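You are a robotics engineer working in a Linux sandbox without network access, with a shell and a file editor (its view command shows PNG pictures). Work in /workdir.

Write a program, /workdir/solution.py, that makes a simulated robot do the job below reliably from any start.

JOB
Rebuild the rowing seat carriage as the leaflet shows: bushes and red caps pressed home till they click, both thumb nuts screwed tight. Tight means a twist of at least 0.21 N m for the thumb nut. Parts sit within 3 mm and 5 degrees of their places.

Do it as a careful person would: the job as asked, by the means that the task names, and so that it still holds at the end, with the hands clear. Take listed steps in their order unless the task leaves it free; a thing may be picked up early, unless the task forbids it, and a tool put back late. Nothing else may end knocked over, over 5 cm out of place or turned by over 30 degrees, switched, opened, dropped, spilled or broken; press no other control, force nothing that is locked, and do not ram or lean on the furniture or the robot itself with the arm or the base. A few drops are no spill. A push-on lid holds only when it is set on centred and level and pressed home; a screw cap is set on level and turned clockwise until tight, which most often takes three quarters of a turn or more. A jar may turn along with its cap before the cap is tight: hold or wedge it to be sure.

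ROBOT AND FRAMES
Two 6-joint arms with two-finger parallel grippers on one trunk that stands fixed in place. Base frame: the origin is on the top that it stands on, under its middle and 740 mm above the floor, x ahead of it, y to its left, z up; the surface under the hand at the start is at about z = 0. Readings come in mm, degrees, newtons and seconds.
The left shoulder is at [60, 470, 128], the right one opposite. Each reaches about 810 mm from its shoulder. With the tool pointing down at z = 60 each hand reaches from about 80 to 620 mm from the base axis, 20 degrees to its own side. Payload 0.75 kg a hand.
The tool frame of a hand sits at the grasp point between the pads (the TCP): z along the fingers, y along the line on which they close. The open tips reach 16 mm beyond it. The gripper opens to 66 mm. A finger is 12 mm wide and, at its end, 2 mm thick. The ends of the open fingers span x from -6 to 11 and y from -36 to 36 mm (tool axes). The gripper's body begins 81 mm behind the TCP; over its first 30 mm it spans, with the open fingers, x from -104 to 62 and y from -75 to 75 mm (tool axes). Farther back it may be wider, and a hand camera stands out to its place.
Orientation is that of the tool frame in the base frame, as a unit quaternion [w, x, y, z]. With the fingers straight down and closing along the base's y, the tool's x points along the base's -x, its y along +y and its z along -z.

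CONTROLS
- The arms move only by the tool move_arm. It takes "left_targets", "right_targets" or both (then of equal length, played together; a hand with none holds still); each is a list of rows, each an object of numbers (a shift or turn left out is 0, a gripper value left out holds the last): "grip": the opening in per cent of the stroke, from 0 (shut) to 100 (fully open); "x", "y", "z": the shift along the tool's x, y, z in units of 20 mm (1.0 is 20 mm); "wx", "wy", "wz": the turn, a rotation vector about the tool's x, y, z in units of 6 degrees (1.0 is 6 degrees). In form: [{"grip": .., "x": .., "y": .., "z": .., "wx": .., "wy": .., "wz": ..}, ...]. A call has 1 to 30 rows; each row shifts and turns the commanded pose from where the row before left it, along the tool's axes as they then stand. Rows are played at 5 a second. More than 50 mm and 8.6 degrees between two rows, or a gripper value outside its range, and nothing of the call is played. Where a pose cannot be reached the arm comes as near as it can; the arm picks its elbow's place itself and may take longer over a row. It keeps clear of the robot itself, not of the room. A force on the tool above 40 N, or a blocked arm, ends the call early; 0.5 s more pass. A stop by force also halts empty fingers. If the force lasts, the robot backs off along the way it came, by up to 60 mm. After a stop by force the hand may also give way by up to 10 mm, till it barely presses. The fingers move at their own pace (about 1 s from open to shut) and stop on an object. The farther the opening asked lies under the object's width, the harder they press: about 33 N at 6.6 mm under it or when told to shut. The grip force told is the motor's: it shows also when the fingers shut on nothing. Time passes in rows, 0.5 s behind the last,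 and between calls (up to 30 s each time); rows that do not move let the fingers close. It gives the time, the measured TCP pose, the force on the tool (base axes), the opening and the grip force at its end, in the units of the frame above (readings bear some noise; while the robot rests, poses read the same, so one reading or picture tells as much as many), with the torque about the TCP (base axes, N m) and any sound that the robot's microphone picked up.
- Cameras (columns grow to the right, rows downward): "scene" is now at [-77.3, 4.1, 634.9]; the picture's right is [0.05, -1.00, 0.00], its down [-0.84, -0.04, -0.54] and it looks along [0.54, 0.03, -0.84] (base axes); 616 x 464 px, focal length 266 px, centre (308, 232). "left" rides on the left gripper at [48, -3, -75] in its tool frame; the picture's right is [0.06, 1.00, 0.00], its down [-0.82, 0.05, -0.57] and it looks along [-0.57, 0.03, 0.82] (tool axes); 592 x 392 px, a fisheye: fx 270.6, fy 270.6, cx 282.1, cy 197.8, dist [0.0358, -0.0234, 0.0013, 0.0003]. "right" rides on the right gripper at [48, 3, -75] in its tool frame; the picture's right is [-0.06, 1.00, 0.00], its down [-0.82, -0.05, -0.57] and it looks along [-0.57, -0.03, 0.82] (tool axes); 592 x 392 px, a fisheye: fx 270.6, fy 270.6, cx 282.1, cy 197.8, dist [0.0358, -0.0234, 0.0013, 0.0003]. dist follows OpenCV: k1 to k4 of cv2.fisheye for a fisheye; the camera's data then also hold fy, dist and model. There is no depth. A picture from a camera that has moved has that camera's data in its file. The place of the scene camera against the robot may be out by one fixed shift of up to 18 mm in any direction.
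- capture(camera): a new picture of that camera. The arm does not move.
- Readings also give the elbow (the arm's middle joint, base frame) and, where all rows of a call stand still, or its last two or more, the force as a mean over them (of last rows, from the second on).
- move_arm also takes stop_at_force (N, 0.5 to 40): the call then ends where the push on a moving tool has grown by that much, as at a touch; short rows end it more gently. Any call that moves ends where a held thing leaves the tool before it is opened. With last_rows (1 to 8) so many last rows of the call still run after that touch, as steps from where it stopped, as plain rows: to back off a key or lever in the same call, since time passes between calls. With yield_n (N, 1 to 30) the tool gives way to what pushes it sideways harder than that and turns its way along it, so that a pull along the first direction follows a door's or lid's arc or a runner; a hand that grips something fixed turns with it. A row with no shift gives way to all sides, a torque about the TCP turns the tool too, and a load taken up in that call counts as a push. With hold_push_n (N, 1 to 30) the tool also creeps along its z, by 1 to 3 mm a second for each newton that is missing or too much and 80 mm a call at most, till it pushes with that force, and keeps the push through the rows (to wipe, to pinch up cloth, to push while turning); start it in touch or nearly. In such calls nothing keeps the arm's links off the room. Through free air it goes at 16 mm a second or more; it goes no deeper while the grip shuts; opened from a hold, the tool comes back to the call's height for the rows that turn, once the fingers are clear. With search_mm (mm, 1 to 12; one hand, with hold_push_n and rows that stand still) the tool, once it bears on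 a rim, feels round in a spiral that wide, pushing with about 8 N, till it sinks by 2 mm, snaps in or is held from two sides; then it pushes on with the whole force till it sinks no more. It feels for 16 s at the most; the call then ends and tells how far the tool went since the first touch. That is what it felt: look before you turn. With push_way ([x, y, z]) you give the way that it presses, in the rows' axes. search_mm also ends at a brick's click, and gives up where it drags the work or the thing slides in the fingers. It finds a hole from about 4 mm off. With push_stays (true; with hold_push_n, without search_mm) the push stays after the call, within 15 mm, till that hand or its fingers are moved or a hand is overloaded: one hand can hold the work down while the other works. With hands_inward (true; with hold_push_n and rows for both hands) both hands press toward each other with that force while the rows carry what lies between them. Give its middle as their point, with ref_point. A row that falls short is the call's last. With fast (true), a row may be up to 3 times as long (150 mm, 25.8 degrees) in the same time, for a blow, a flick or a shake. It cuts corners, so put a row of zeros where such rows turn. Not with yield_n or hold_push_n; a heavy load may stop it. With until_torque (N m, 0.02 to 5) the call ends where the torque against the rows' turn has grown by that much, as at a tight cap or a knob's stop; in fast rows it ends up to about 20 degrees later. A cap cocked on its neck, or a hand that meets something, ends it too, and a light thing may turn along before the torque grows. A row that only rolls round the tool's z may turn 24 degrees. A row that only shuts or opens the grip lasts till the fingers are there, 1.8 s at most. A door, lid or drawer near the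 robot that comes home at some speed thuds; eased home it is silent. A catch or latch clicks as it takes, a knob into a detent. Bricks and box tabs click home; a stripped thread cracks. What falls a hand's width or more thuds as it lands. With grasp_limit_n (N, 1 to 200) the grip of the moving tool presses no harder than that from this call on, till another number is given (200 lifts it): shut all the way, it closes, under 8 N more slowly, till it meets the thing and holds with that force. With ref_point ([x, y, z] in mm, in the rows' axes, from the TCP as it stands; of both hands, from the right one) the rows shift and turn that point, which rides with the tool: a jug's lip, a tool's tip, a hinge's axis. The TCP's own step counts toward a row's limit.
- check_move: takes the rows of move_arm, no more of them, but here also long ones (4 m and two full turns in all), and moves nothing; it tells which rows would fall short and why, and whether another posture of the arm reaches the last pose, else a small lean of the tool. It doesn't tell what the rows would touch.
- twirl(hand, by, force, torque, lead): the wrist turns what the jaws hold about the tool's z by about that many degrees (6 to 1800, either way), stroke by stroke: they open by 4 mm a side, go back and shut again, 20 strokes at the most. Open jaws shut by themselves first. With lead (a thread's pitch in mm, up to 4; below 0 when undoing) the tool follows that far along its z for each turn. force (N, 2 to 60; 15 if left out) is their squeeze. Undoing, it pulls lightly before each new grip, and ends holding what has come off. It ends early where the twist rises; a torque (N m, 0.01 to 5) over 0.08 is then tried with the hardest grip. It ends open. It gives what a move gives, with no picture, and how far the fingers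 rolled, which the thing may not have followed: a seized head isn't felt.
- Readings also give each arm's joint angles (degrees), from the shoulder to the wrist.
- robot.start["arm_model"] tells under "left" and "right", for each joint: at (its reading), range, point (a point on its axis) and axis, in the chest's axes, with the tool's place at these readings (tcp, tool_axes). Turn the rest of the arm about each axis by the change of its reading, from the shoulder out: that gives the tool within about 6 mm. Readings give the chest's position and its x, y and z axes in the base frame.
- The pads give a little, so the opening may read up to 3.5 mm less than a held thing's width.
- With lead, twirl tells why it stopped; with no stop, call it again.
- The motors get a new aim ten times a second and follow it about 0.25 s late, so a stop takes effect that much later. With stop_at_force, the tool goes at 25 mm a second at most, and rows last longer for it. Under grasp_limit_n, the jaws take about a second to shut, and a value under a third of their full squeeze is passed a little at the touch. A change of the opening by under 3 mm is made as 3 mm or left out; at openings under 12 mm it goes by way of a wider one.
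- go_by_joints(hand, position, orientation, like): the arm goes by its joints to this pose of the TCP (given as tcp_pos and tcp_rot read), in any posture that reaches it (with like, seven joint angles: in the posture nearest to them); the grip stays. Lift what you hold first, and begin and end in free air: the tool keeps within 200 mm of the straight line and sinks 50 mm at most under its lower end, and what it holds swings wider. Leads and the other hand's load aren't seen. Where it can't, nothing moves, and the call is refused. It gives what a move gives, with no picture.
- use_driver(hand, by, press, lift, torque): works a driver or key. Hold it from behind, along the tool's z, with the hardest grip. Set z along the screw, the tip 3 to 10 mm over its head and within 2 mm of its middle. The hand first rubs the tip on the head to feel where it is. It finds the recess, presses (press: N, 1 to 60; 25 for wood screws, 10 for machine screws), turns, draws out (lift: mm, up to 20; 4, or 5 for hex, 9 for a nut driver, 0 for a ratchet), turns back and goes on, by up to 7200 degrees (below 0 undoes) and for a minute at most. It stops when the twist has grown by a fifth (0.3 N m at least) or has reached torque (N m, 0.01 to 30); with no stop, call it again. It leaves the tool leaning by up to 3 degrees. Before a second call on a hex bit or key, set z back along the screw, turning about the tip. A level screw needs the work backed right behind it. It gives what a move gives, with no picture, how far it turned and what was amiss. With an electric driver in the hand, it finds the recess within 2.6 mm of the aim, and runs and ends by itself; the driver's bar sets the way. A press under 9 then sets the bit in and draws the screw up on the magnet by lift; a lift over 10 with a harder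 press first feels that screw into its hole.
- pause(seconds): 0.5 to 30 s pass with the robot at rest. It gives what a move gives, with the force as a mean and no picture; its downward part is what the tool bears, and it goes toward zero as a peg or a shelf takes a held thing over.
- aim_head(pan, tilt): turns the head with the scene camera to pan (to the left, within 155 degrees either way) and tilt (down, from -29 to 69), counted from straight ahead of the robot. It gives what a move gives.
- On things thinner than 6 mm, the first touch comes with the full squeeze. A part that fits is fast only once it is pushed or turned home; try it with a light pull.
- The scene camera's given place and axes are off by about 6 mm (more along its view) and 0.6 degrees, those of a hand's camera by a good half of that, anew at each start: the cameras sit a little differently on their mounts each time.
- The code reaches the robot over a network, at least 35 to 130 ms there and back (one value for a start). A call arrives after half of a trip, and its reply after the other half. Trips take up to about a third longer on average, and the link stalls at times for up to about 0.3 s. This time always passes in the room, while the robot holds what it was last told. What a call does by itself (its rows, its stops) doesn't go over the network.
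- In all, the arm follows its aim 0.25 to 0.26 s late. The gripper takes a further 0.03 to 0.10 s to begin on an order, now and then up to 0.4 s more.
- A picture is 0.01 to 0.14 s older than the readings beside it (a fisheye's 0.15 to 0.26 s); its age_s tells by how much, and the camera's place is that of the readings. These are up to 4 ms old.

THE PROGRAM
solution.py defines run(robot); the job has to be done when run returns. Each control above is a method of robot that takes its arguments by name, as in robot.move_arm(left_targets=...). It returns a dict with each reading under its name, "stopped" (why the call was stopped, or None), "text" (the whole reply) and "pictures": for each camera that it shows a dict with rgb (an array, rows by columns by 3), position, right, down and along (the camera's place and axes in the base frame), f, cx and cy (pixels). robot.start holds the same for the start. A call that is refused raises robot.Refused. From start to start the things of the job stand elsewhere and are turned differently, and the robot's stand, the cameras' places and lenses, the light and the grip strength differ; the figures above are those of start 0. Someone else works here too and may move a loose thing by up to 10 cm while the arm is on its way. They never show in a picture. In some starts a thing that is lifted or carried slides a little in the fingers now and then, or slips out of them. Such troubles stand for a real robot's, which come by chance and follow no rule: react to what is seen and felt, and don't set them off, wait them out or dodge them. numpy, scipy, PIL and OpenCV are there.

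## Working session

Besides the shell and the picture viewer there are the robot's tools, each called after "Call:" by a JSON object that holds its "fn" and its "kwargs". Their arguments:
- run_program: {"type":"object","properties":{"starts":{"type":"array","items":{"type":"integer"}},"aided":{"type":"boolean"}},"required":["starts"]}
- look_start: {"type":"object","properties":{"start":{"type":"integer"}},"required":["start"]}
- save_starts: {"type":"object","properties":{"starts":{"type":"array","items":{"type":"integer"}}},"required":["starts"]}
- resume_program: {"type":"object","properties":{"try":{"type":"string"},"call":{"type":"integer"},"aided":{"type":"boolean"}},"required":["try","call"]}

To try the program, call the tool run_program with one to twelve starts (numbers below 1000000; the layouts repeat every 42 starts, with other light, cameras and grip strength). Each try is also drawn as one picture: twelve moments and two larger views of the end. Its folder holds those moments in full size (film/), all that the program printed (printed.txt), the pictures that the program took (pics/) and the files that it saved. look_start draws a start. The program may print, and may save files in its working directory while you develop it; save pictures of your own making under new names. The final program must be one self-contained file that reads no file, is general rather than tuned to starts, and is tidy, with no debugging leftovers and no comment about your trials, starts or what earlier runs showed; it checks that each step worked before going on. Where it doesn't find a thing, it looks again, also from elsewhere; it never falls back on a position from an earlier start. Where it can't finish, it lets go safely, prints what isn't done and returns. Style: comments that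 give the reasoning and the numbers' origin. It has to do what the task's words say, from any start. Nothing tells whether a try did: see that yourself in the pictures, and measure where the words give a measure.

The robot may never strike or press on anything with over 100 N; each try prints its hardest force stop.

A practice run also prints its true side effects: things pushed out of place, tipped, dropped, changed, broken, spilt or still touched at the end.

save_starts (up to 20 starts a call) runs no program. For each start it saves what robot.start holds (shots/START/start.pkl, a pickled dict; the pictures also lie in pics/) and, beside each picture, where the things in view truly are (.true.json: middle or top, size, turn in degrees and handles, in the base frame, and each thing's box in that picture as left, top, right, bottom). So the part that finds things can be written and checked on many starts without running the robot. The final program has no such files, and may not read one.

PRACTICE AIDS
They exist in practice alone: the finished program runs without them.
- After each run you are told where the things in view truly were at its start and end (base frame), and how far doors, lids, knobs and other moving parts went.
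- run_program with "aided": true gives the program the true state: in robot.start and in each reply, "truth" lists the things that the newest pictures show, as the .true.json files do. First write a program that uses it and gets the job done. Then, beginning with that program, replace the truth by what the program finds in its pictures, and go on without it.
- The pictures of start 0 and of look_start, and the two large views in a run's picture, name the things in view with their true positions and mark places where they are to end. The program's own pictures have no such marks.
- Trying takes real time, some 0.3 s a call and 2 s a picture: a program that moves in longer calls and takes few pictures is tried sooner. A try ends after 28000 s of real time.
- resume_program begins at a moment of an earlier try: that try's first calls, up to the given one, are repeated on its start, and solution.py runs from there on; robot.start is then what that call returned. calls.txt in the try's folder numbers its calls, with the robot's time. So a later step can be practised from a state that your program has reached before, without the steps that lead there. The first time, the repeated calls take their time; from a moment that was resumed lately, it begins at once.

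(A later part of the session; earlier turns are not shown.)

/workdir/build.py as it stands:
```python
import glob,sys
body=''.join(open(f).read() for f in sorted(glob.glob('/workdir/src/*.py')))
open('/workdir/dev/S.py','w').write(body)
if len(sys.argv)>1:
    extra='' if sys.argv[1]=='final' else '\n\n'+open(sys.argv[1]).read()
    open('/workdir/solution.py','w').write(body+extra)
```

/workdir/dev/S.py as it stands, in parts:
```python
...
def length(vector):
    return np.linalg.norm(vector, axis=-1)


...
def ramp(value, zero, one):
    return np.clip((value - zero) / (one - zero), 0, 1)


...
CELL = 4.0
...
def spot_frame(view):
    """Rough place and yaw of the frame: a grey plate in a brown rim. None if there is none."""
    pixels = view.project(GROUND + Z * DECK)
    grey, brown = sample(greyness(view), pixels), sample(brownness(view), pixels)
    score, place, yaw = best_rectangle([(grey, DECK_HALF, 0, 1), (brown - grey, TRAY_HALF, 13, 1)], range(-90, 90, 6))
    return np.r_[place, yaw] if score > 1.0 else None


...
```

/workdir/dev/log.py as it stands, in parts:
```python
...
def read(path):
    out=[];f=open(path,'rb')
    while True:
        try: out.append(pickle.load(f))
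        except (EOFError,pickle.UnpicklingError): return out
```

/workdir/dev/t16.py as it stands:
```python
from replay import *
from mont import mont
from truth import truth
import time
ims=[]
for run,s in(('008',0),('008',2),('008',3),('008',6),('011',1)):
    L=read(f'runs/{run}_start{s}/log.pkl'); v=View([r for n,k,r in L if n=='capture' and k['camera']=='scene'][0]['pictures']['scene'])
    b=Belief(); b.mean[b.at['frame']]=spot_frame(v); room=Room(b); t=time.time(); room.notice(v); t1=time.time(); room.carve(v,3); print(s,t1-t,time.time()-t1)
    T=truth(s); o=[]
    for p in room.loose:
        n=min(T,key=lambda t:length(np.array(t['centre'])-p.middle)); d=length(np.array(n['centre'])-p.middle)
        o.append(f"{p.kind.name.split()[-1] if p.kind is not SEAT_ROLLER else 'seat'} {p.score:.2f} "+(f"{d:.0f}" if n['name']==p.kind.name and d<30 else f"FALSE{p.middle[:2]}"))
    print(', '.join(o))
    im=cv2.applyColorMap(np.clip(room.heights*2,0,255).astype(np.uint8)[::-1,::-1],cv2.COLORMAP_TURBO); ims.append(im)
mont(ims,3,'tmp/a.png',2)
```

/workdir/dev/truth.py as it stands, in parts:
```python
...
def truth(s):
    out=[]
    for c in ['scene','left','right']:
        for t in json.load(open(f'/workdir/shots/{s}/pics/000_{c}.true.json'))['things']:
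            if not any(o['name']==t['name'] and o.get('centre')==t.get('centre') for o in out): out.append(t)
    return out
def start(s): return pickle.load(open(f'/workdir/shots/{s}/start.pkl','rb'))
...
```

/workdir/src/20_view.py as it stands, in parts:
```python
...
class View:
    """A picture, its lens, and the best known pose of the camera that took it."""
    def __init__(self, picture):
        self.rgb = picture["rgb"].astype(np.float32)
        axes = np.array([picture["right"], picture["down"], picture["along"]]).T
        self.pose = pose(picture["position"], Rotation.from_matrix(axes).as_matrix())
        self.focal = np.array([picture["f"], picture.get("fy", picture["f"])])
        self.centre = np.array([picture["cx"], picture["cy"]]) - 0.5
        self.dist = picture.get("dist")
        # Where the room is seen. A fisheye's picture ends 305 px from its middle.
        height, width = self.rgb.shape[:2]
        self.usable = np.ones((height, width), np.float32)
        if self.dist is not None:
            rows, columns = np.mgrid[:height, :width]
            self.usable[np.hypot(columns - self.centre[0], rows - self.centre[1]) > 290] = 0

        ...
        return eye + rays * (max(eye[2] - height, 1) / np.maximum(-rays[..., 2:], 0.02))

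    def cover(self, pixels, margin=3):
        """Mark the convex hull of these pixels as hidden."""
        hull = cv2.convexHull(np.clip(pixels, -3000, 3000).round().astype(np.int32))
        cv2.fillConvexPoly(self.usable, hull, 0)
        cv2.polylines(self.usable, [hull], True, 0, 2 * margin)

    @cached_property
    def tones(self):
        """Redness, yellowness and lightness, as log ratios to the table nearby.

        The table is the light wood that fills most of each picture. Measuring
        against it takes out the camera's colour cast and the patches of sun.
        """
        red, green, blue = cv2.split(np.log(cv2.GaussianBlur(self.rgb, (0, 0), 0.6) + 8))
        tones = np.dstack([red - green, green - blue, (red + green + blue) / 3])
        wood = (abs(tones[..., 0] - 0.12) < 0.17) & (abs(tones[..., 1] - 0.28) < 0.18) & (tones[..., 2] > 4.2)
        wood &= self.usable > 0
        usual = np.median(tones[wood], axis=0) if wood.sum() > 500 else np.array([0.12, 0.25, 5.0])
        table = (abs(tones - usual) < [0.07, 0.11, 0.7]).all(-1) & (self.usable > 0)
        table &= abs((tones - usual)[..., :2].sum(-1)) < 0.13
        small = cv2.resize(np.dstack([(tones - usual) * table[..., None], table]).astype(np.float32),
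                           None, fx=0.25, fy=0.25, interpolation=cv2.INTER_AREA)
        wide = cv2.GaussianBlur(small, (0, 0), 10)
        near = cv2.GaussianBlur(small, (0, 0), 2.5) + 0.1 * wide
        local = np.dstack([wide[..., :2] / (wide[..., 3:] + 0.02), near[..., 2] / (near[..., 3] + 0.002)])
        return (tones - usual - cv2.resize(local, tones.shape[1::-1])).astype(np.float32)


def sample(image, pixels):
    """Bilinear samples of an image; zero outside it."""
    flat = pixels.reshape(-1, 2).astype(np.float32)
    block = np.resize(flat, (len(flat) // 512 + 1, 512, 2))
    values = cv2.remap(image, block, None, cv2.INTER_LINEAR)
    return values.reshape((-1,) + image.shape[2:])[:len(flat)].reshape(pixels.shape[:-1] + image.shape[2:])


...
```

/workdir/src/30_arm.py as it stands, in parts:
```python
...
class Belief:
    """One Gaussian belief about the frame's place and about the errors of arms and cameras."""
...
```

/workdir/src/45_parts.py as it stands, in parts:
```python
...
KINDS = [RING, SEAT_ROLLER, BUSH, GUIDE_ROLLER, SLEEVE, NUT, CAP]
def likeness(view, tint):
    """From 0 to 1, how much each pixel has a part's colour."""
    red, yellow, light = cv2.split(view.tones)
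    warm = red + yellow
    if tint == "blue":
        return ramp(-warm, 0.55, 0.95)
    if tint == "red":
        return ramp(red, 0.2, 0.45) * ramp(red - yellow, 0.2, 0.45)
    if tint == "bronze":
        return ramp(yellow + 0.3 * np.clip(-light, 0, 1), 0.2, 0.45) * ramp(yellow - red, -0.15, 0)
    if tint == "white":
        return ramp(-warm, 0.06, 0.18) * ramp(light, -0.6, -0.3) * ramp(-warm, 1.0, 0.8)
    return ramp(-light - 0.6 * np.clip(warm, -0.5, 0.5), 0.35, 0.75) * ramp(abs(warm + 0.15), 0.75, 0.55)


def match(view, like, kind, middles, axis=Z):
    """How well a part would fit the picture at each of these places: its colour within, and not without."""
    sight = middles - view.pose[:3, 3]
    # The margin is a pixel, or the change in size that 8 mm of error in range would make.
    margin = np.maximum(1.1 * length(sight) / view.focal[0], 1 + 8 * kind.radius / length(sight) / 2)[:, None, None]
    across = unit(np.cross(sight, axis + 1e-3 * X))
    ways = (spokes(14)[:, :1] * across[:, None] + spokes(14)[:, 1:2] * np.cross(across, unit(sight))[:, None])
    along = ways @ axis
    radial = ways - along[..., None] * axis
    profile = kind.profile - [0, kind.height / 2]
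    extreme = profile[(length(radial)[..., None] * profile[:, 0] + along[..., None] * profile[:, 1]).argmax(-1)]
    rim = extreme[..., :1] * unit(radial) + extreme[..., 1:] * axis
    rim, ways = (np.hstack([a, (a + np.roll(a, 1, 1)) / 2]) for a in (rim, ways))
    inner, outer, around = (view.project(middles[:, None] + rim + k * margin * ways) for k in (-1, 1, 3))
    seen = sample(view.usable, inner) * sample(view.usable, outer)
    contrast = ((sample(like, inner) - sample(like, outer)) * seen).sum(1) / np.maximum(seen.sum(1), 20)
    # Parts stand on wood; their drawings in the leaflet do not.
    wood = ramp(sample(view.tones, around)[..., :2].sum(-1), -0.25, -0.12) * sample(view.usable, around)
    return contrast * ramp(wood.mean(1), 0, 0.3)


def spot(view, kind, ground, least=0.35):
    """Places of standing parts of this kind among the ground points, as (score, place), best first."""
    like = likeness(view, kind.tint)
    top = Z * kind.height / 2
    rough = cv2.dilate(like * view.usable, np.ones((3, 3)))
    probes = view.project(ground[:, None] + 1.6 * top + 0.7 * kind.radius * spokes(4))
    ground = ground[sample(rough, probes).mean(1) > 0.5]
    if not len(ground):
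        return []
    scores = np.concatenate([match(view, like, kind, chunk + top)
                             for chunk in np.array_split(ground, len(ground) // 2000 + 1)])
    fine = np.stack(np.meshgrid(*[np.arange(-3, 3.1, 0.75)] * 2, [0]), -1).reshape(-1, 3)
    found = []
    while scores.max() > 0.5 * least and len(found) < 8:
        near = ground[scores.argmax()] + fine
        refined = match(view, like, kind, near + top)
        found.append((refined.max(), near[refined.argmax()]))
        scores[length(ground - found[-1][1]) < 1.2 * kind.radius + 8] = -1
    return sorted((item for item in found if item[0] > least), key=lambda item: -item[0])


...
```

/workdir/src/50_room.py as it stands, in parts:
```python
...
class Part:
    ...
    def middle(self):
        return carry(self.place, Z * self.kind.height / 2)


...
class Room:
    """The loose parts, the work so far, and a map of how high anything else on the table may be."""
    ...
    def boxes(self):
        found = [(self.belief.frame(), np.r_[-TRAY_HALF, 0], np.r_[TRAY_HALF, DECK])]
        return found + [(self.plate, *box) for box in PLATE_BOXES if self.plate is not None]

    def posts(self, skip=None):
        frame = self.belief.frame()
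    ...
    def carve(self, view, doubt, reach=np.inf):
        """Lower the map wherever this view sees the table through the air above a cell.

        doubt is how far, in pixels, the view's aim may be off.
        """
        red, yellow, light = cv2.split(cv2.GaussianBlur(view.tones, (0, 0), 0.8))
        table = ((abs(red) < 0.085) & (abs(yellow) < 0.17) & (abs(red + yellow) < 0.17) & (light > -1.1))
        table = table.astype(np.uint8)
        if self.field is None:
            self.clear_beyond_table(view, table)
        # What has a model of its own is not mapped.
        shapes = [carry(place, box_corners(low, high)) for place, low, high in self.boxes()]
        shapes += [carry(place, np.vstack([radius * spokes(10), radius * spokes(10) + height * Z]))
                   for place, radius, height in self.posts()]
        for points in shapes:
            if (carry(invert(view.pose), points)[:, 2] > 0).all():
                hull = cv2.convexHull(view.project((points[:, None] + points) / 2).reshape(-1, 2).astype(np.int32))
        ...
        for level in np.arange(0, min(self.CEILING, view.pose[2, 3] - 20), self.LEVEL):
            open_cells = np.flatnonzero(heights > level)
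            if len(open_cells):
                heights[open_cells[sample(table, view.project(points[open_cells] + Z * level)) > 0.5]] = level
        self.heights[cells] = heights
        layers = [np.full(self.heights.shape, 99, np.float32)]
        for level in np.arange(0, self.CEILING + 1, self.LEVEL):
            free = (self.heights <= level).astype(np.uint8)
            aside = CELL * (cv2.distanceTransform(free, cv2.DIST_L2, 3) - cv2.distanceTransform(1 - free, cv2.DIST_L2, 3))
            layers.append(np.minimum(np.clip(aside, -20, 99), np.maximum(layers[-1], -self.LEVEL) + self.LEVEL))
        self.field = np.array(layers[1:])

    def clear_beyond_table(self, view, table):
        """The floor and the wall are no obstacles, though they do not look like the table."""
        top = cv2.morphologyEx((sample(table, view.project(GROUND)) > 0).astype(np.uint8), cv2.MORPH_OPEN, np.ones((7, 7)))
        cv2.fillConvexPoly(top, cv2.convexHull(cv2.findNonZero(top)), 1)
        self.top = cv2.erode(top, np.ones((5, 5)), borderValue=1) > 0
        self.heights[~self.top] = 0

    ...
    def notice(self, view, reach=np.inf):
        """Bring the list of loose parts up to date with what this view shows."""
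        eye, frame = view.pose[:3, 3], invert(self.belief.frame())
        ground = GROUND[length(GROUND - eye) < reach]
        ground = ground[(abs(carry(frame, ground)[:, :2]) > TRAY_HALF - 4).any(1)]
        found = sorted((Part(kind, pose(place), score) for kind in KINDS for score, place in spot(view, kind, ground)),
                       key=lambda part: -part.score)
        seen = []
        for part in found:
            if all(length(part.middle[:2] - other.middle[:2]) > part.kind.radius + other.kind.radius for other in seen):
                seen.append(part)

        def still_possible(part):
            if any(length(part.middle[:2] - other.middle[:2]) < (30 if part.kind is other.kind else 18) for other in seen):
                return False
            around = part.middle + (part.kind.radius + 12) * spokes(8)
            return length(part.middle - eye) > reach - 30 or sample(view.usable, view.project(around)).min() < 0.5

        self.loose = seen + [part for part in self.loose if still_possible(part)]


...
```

View /workdir/tmp/a.png

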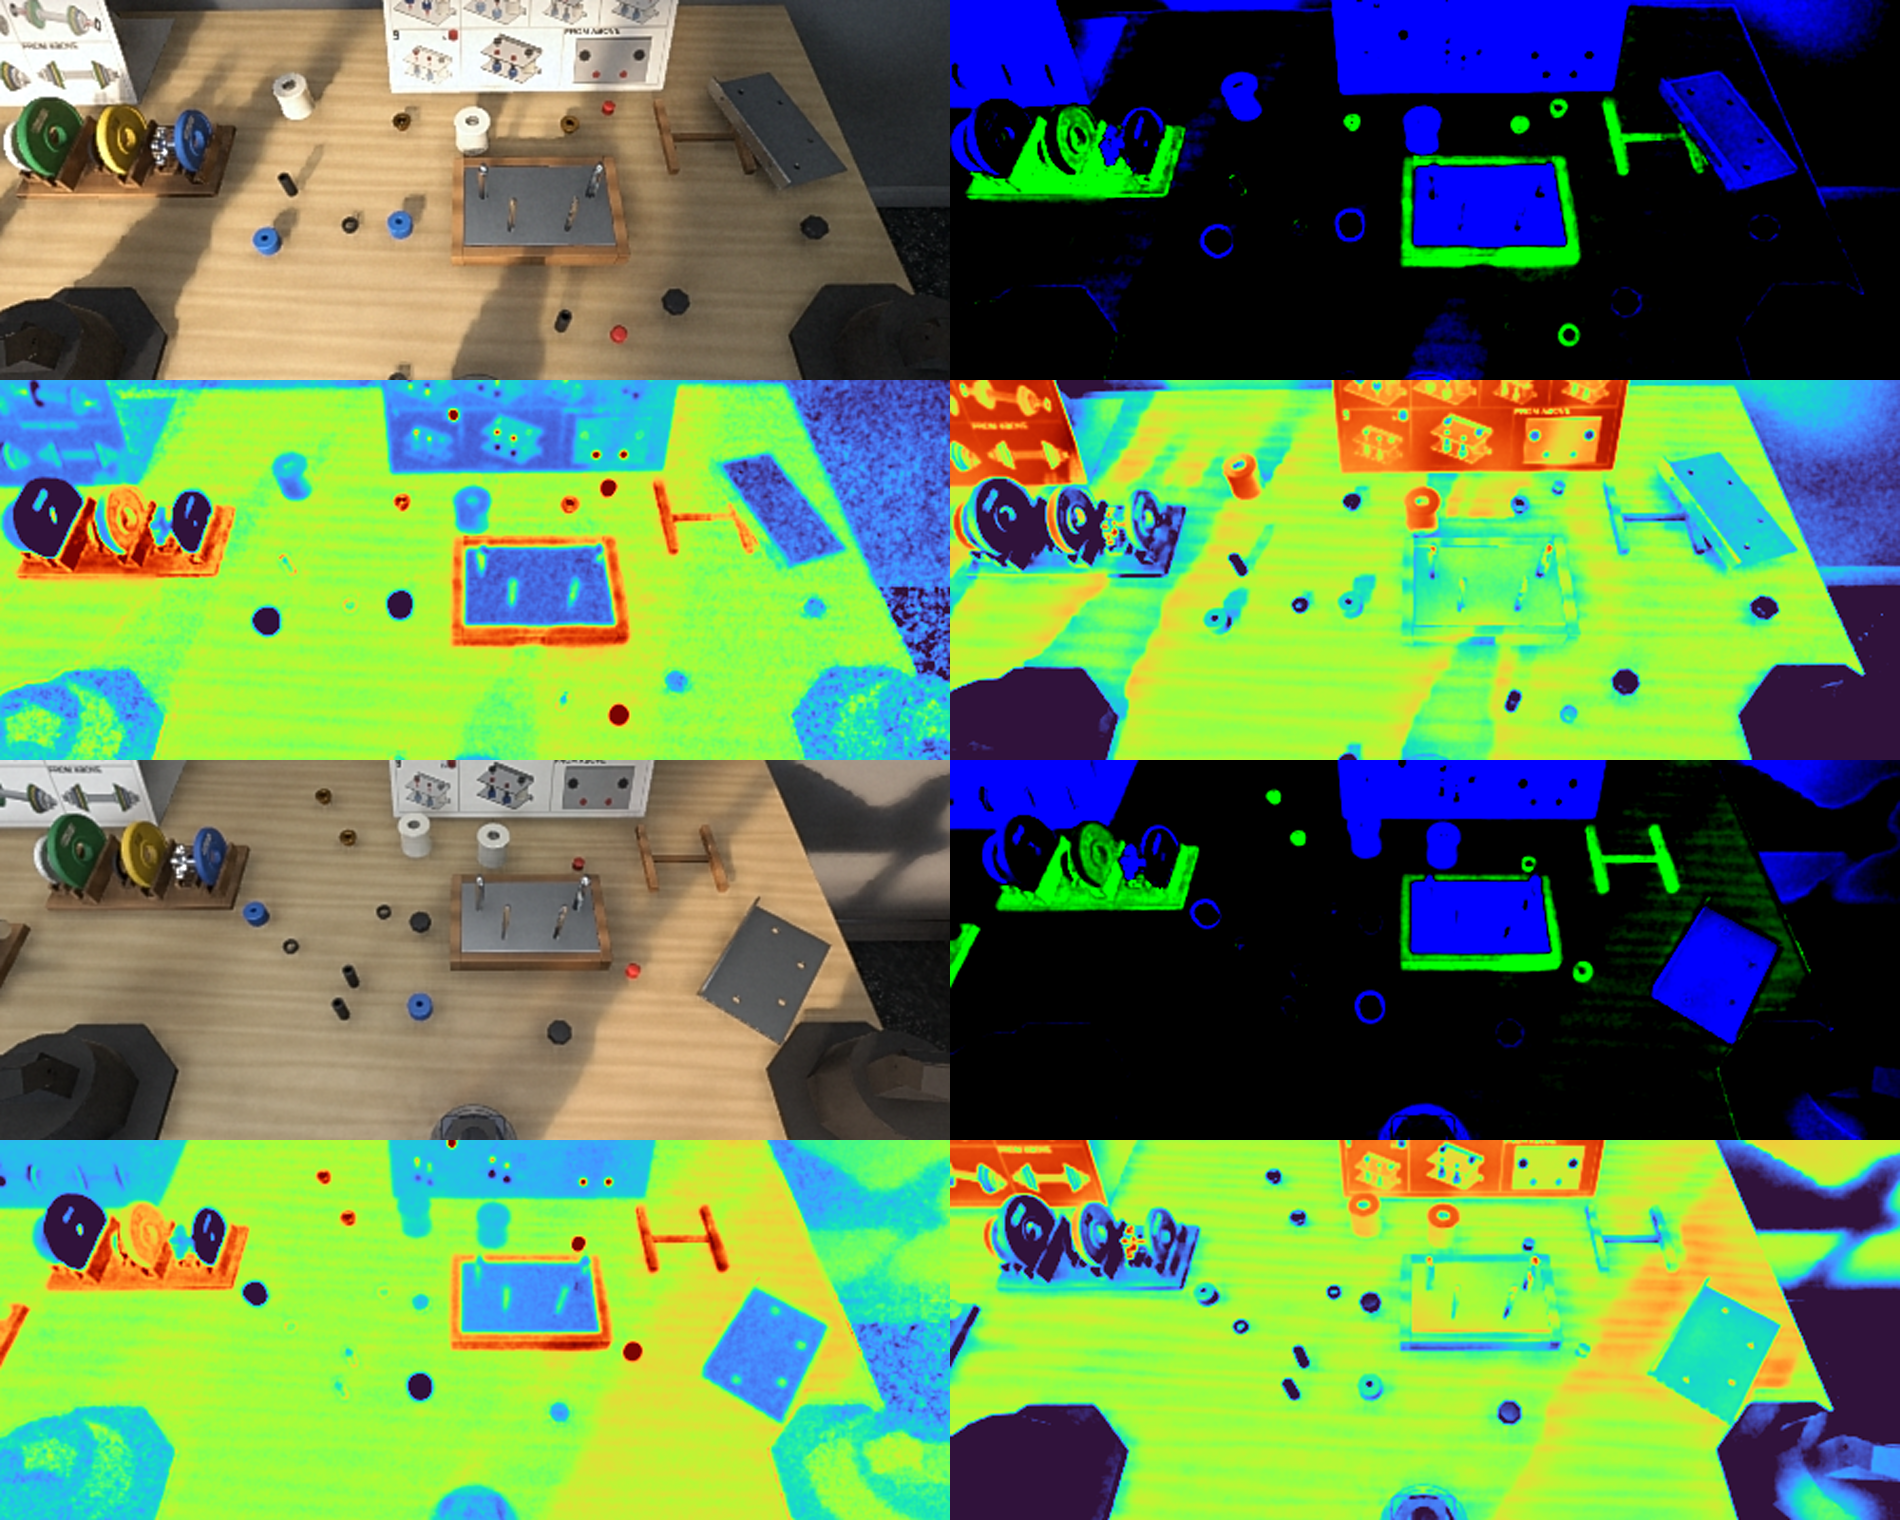

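```bash
cd /workdir; cat > dev/ed.py <<'E'
def sub(f,a,b):
    f='/workdir/src/'+f if '/' not in f else f
    s=open(f).read(); assert s.count(a)==1,(f,a,s.count(a)); open(f,'w').write(s.replace(a,b))
def between(f,a,b,new):
    f='/workdir/src/'+f if '/' not in f else f
    s=open(f).read(); i=s.index(a); j=s.index(b,i) if b else len(s); open(f,'w').write(s[:i]+new+s[j:])
E
python3 - <<'E'
import sys; sys.path.insert(0,'dev')
from ed import *
between('20_view.py',"        table = (abs(tones - usual) <","        small = cv2.resize","        table = (table_misfit(tones - usual) < 0.7) & (self.usable > 0)\n")
sub('20_view.py','''def sample(image, pixels):''','''    @cached_property
    def table(self):
        """From 0 to 1, how much each pixel looks like the bare table."""
        return ramp(table_misfit(self.tones), 1.2, 0.8) * self.usable


def table_misfit(tones):
    """Under 1 for the table's tones. Sunlight warms the wood as it lightens it, and shade cools it."""
    red, yellow, light = np.moveaxis(tones, -1, 0)
    sun = np.clip(light, -0.4, 0.6)
    red, yellow = (tone - np.clip(tone, np.minimum(0.1 * sun, 0), np.maximum(0.16 * sun, 0)) for tone in (red, yellow))
    return np.maximum.reduce([abs(red) / 0.08, abs(yellow) / 0.15, abs(red + yellow) / 0.16, abs(light) / 1.1])


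def sample(image, pixels):''')
sub('20_view.py',"astype(np.float32)\n\n\n    @cached_property","astype(np.float32)\n\n    @cached_property")
sub('45_parts.py',"return ramp(-warm, 0.06, 0.18) * ramp(light, -0.6, -0.3) * ramp(-warm, 1.0, 0.8)","return ramp(0.2 * light - warm, 0.1, 0.25) * ramp(light, -0.55, -0.2) * ramp(-warm, 1.0, 0.8)")
between('45_parts.py',"    # Parts stand on wood","def spot(",'''    # Parts stand on the table; their drawings in the leaflet and the things in the rack do not.
    return contrast * ramp(sample(view.table, around).mean(1), 0, 0.4)


''')
between('50_room.py',"        red, yellow, light = cv2.split(cv2.Gauss","        if self.field is None","        table = (cv2.GaussianBlur(view.table, (0, 0), 0.8) > 0.4).astype(np.uint8)\n")
sub('50_room.py',"np.ones((5, 5)), borderValue=1)","np.ones((11, 11)), borderValue=1)")
between('50_room.py',"            aside = CELL *","            layers.append","            outside, inside = (np.minimum(cv2.distanceTransform(mask, cv2.DIST_L2, 3), 25) for mask in (free, 1 - free))\n            aside = CELL * (outside - inside)\n")
between('50_room.py',"        self.loose = seen + [","\n\nPLATE_BOXES",'''        # There are two parts of each kind; any further match is something else.
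        known = sorted(seen + [part for part in self.loose if still_possible(part)], key=lambda part: -part.score)
        self.loose = [part for kind in KINDS for part in [part for part in known if part.kind is kind][:self.spare(kind)]]

    def spare(self, kind):
        return 2 - sum(part.kind is kind for part in self.fitted)
''')
E
python3 build.py; cat > dev/t18.py <<'E'
from replay import *
from truth import *
import collections
TS=collections.defaultdict(list); FS=collections.defaultdict(list)
for s in range(44):
    v=View(start(s)['pictures']['scene']); b=Belief(); b.mean[b.at['frame']]=spot_frame(v); room=Room(b); room.spare=lambda k:9; room.notice(v)
    T=truth(s); got=set()
    for p in room.loose:
        n=min(T,key=lambda t:length(np.array(t['centre'])-p.middle)); d=length(np.array(n['centre'])-p.middle)
        if n['name']==p.kind.name and d<32 and id(n) not in got: TS[p.kind.name].append(p.score); got.add(id(n))
        else: FS[p.kind.name].append((round(float(p.score),2),s,int(p.middle[0]),int(p.middle[1])))
    m=[(t['name'],t['centre']) for t in T if id(t) not in got and t['name'] in[k.name for k in KINDS]]
    if m: print(s,'missed',m)
for k in TS: print(k,len(TS[k]),np.sort(TS[k])[[0,1,2,4,8,20,40]],sorted(FS[k])[::-1][:4])
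E
python3 dev/t18.py; python3 dev/t16.py | cut -c1-250
```

```text
9 missed [('thumb nut', [636.0, -318.0, 13.0])]
12 missed [('seat roller', [539.0, 312.0, 25.0])]
19 missed [('push cap', [324.0, -299.0, 8.0])]
spacer ring 87 [0.86 0.86 0.88 0.89 0.92 0.96 0.98] [(0.86, 39, 500, 22), (0.78, 9, 475, -209), (0.77, 32, 500, -95), (0.74, 36, 467, -154)]
seat roller 87 [0.48 0.49 0.51 0.54 0.55 0.6  0.66] [(0.59, 29, 634, 547), (0.58, 22, 412, -582), (0.56, 36, 595, 481), (0.56, 25, 576, 534)]
bronze bush 88 [0.54 0.63 0.66 0.74 0.84 0.9  0.95] [(0.5, 25, 389, 358), (0.47, 27, 488, 484), (0.47, 9, 456, 360), (0.45, 20, 460, 363)]
guide roller 88 [0.38 0.77 0.81 0.86 0.89 0.92 0.95] [(0.63, 19, 492, 413), (0.63, 17, 491, 428), (0.63, 14, 483, 440), (0.62, 36, 432, 358)]
spacer sleeve 88 [0.78 0.78 0.84 0.88 0.94 0.96 0.98] [(0.76, 35, 584, -313), (0.74, 19, 571, 284), (0.72, 15, 703, 129), (0.7, 26, 634, -308)]
thumb nut 87 [0.85 0.87 0.87 0.89 0.91 0.96 0.97] [(0.78, 10, 662, 216), (0.77, 17, 633, 296), (0.76, 30, 649, 157), (0.74, 7, 650, 224)]
push cap 87 [0.68 0.78 0.83 0.84 0.89 0.95 0.98] []
0 1.3563880920410156 0.1769866943359375
ring 0.98 10, ring 0.98 10, seat 0.79 18, seat 0.73 14, bush 0.98 17, bush 0.96 10, roller 0.94 12, roller 0.94 13, sleeve 1.00 15, sleeve 0.99 11, nut 0.98 5, nut 0.98 7, cap 0.99 3, cap 0.96 7
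2 1.345564603805542 0.11211943626403809
ring 0.96 17, ring 0.94 17, seat 0.75 16, seat 0.71 22, bush 0.96 18, bush 0.95 17, roller 0.91 16, roller 0.88 17, sleeve 0.91 18, sleeve 0.84 17, nut 0.99 18, nut 0.97 17, cap 0.99 18, cap 0.98 15
3 1.1796324253082275 0.22116875648498535
ring 0.99 8, ring 0.99 10, seat 0.83 13, seat 0.76 13, bush 0.95 14, bush 0.87 14, roller 0.93 9, roller 0.92 11, sleeve 0.98 13, sleeve 0.98 11, nut 0.99 8, nut 0.98 12, cap 1.00 12, cap 0.97 13
6 1.260246992111206 0.18823933601379395
ring 0.97 11, ring 0.95 13, seat 0.68 22, seat 0.60 15, bush 0.97 22, bush 0.96 18, roller 0.93 9, roller 0.90 18, sleeve 0.98 8, sleeve 0.98 8, nut 0.96 10, nut 0.95 8, cap 0.99 14, cap 0.88 19
1 1.3522422313690186 0.18306422233581543
ring 0.97 12, ring 0.95 11, seat 0.73 8, seat 0.63 14, bush 0.97 10, bush 0.93 11, roller 0.92 12, roller 0.89 11, sleeve 0.98 13, sleeve 0.79 9, nut 0.98 11, nut 0.95 12, cap 0.99 10, cap 0.96 9
```

View /workdir/tmp/a.png

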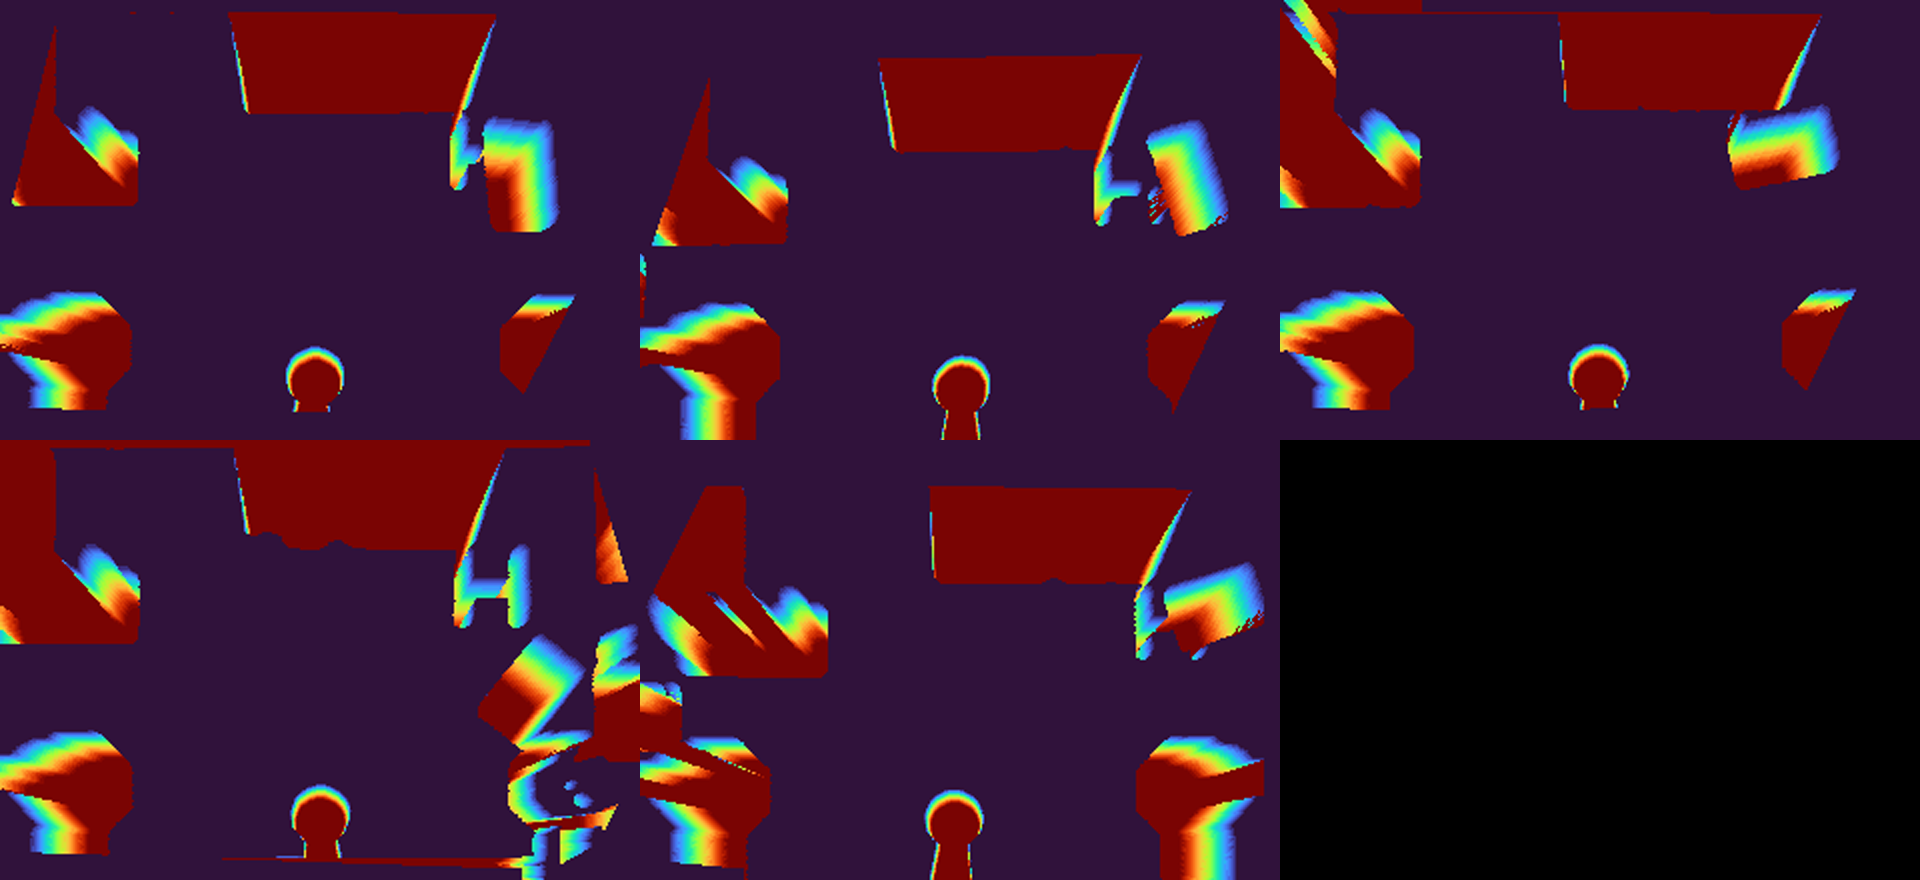

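```bash
cd /workdir && ls -la . src dev && wc -l src/*.py
```

```text
.:
total 76
drwxr-xr-x  9 agent agent  4096 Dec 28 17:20 .
drwxr-xr-x 22 root  root   4096 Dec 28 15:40 ..
-rw-r--r--  1 agent agent   284 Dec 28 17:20 build.py
drwxr-xr-x  3 agent agent  4096 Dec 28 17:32 dev
drwxr-xr-x  2 agent agent  4096 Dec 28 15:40 pics
drwxr-xr-x 18 agent agent  4096 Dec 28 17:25 runs
drwxr-xr-x 46 agent agent  4096 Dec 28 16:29 shots
-rw-r--r--  1 agent agent 31942 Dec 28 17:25 solution.py
drwxr-xr-x  2 agent agent  4096 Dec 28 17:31 src
drwxr-xr-x  3 agent agent  4096 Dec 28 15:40 start0
drwxr-xr-x  2 agent agent  4096 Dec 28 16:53 tmp

dev:
total 176
drwxr-xr-x 3 agent agent  4096 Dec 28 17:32 .
drwxr-xr-x 9 agent agent  4096 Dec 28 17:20 ..
-rw-r--r-- 1 agent agent 46785 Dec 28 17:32 S.py
drwxr-xr-x 2 agent agent  4096 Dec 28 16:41 __pycache__
-rw-r--r-- 1 agent agent   333 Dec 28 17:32 ed.py
-rw-r--r-- 1 agent agent   805 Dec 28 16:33 head0.py
-rw-r--r-- 1 agent agent  2042 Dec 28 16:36 kin.py
-rw-r--r-- 1 agent agent   568 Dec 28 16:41 log.py
-rw-r--r-- 1 agent agent   692 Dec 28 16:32 mont.py
-rw-r--r-- 1 agent agent  1923 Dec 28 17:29 replay.py
-rw-r--r-- 1 agent agent   913 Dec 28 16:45 t1.py
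-rw-r--r-- 1 agent agent   969 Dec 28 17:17 t10.py
-rw-r--r-- 1 agent agent  1279 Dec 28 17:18 t11.py
-rw-r--r-- 1 agent agent   701 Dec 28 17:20 t12.py
-rw-r--r-- 1 agent agent   826 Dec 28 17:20 t13.py
-rw-r--r-- 1 agent agent   838 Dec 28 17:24 t14.py
-rw-r--r-- 1 agent agent  1411 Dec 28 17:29 t15.py
-rw-r--r-- 1 agent agent   952 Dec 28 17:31 t16.py
-rw-r--r-- 1 agent agent   543 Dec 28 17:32 t17.py
-rw-r--r-- 1 agent agent   890 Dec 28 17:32 t18.py
-rw-r--r-- 1 agent agent  1554 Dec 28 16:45 t2.py
-rw-r--r-- 1 agent agent  1648 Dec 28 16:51 t3.py
-rw-r--r-- 1 agent agent   928 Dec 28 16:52 t4.py
-rw-r--r-- 1 agent agent   873 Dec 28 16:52 t5.py
-rw-r--r-- 1 agent agent  1787 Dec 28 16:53 t6.py
-rw-r--r-- 1 agent agent  3943 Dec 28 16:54 t7.py
-rw-r--r-- 1 agent agent  1268 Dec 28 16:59 t8.py
-rw-r--r-- 1 agent agent  2398 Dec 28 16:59 t9.py
-rw-r--r-- 1 agent agent   927 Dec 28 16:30 truth.py
-rw-r--r-- 1 agent agent  4453 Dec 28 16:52 vis0.py
-rw-r--r-- 1 agent agent  2168 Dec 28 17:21 x1.py
-rw-r--r-- 1 agent agent  2317 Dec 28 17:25 x2.py

src:
total 64
drwxr-xr-x 2 agent agent  4096 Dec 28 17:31 .
drwxr-xr-x 9 agent agent  4096 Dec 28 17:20 ..
-rw-r--r-- 1 agent agent  2124 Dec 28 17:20 10_base.py
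-rw-r--r-- 1 agent agent 10996 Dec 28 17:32 20_view.py
-rw-r--r-- 1 agent agent 16656 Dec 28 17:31 30_arm.py
-rw-r--r-- 1 agent agent  2485 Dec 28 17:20 40_things.py
-rw-r--r-- 1 agent agent  7459 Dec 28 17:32 45_parts.py
-rw-r--r-- 1 agent agent  7065 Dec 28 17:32 50_room.py
   83 src/10_base.py
  211 src/20_view.py
  323 src/30_arm.py
   57 src/40_things.py
  133 src/45_parts.py
  132 src/50_room.py
  939 total
```

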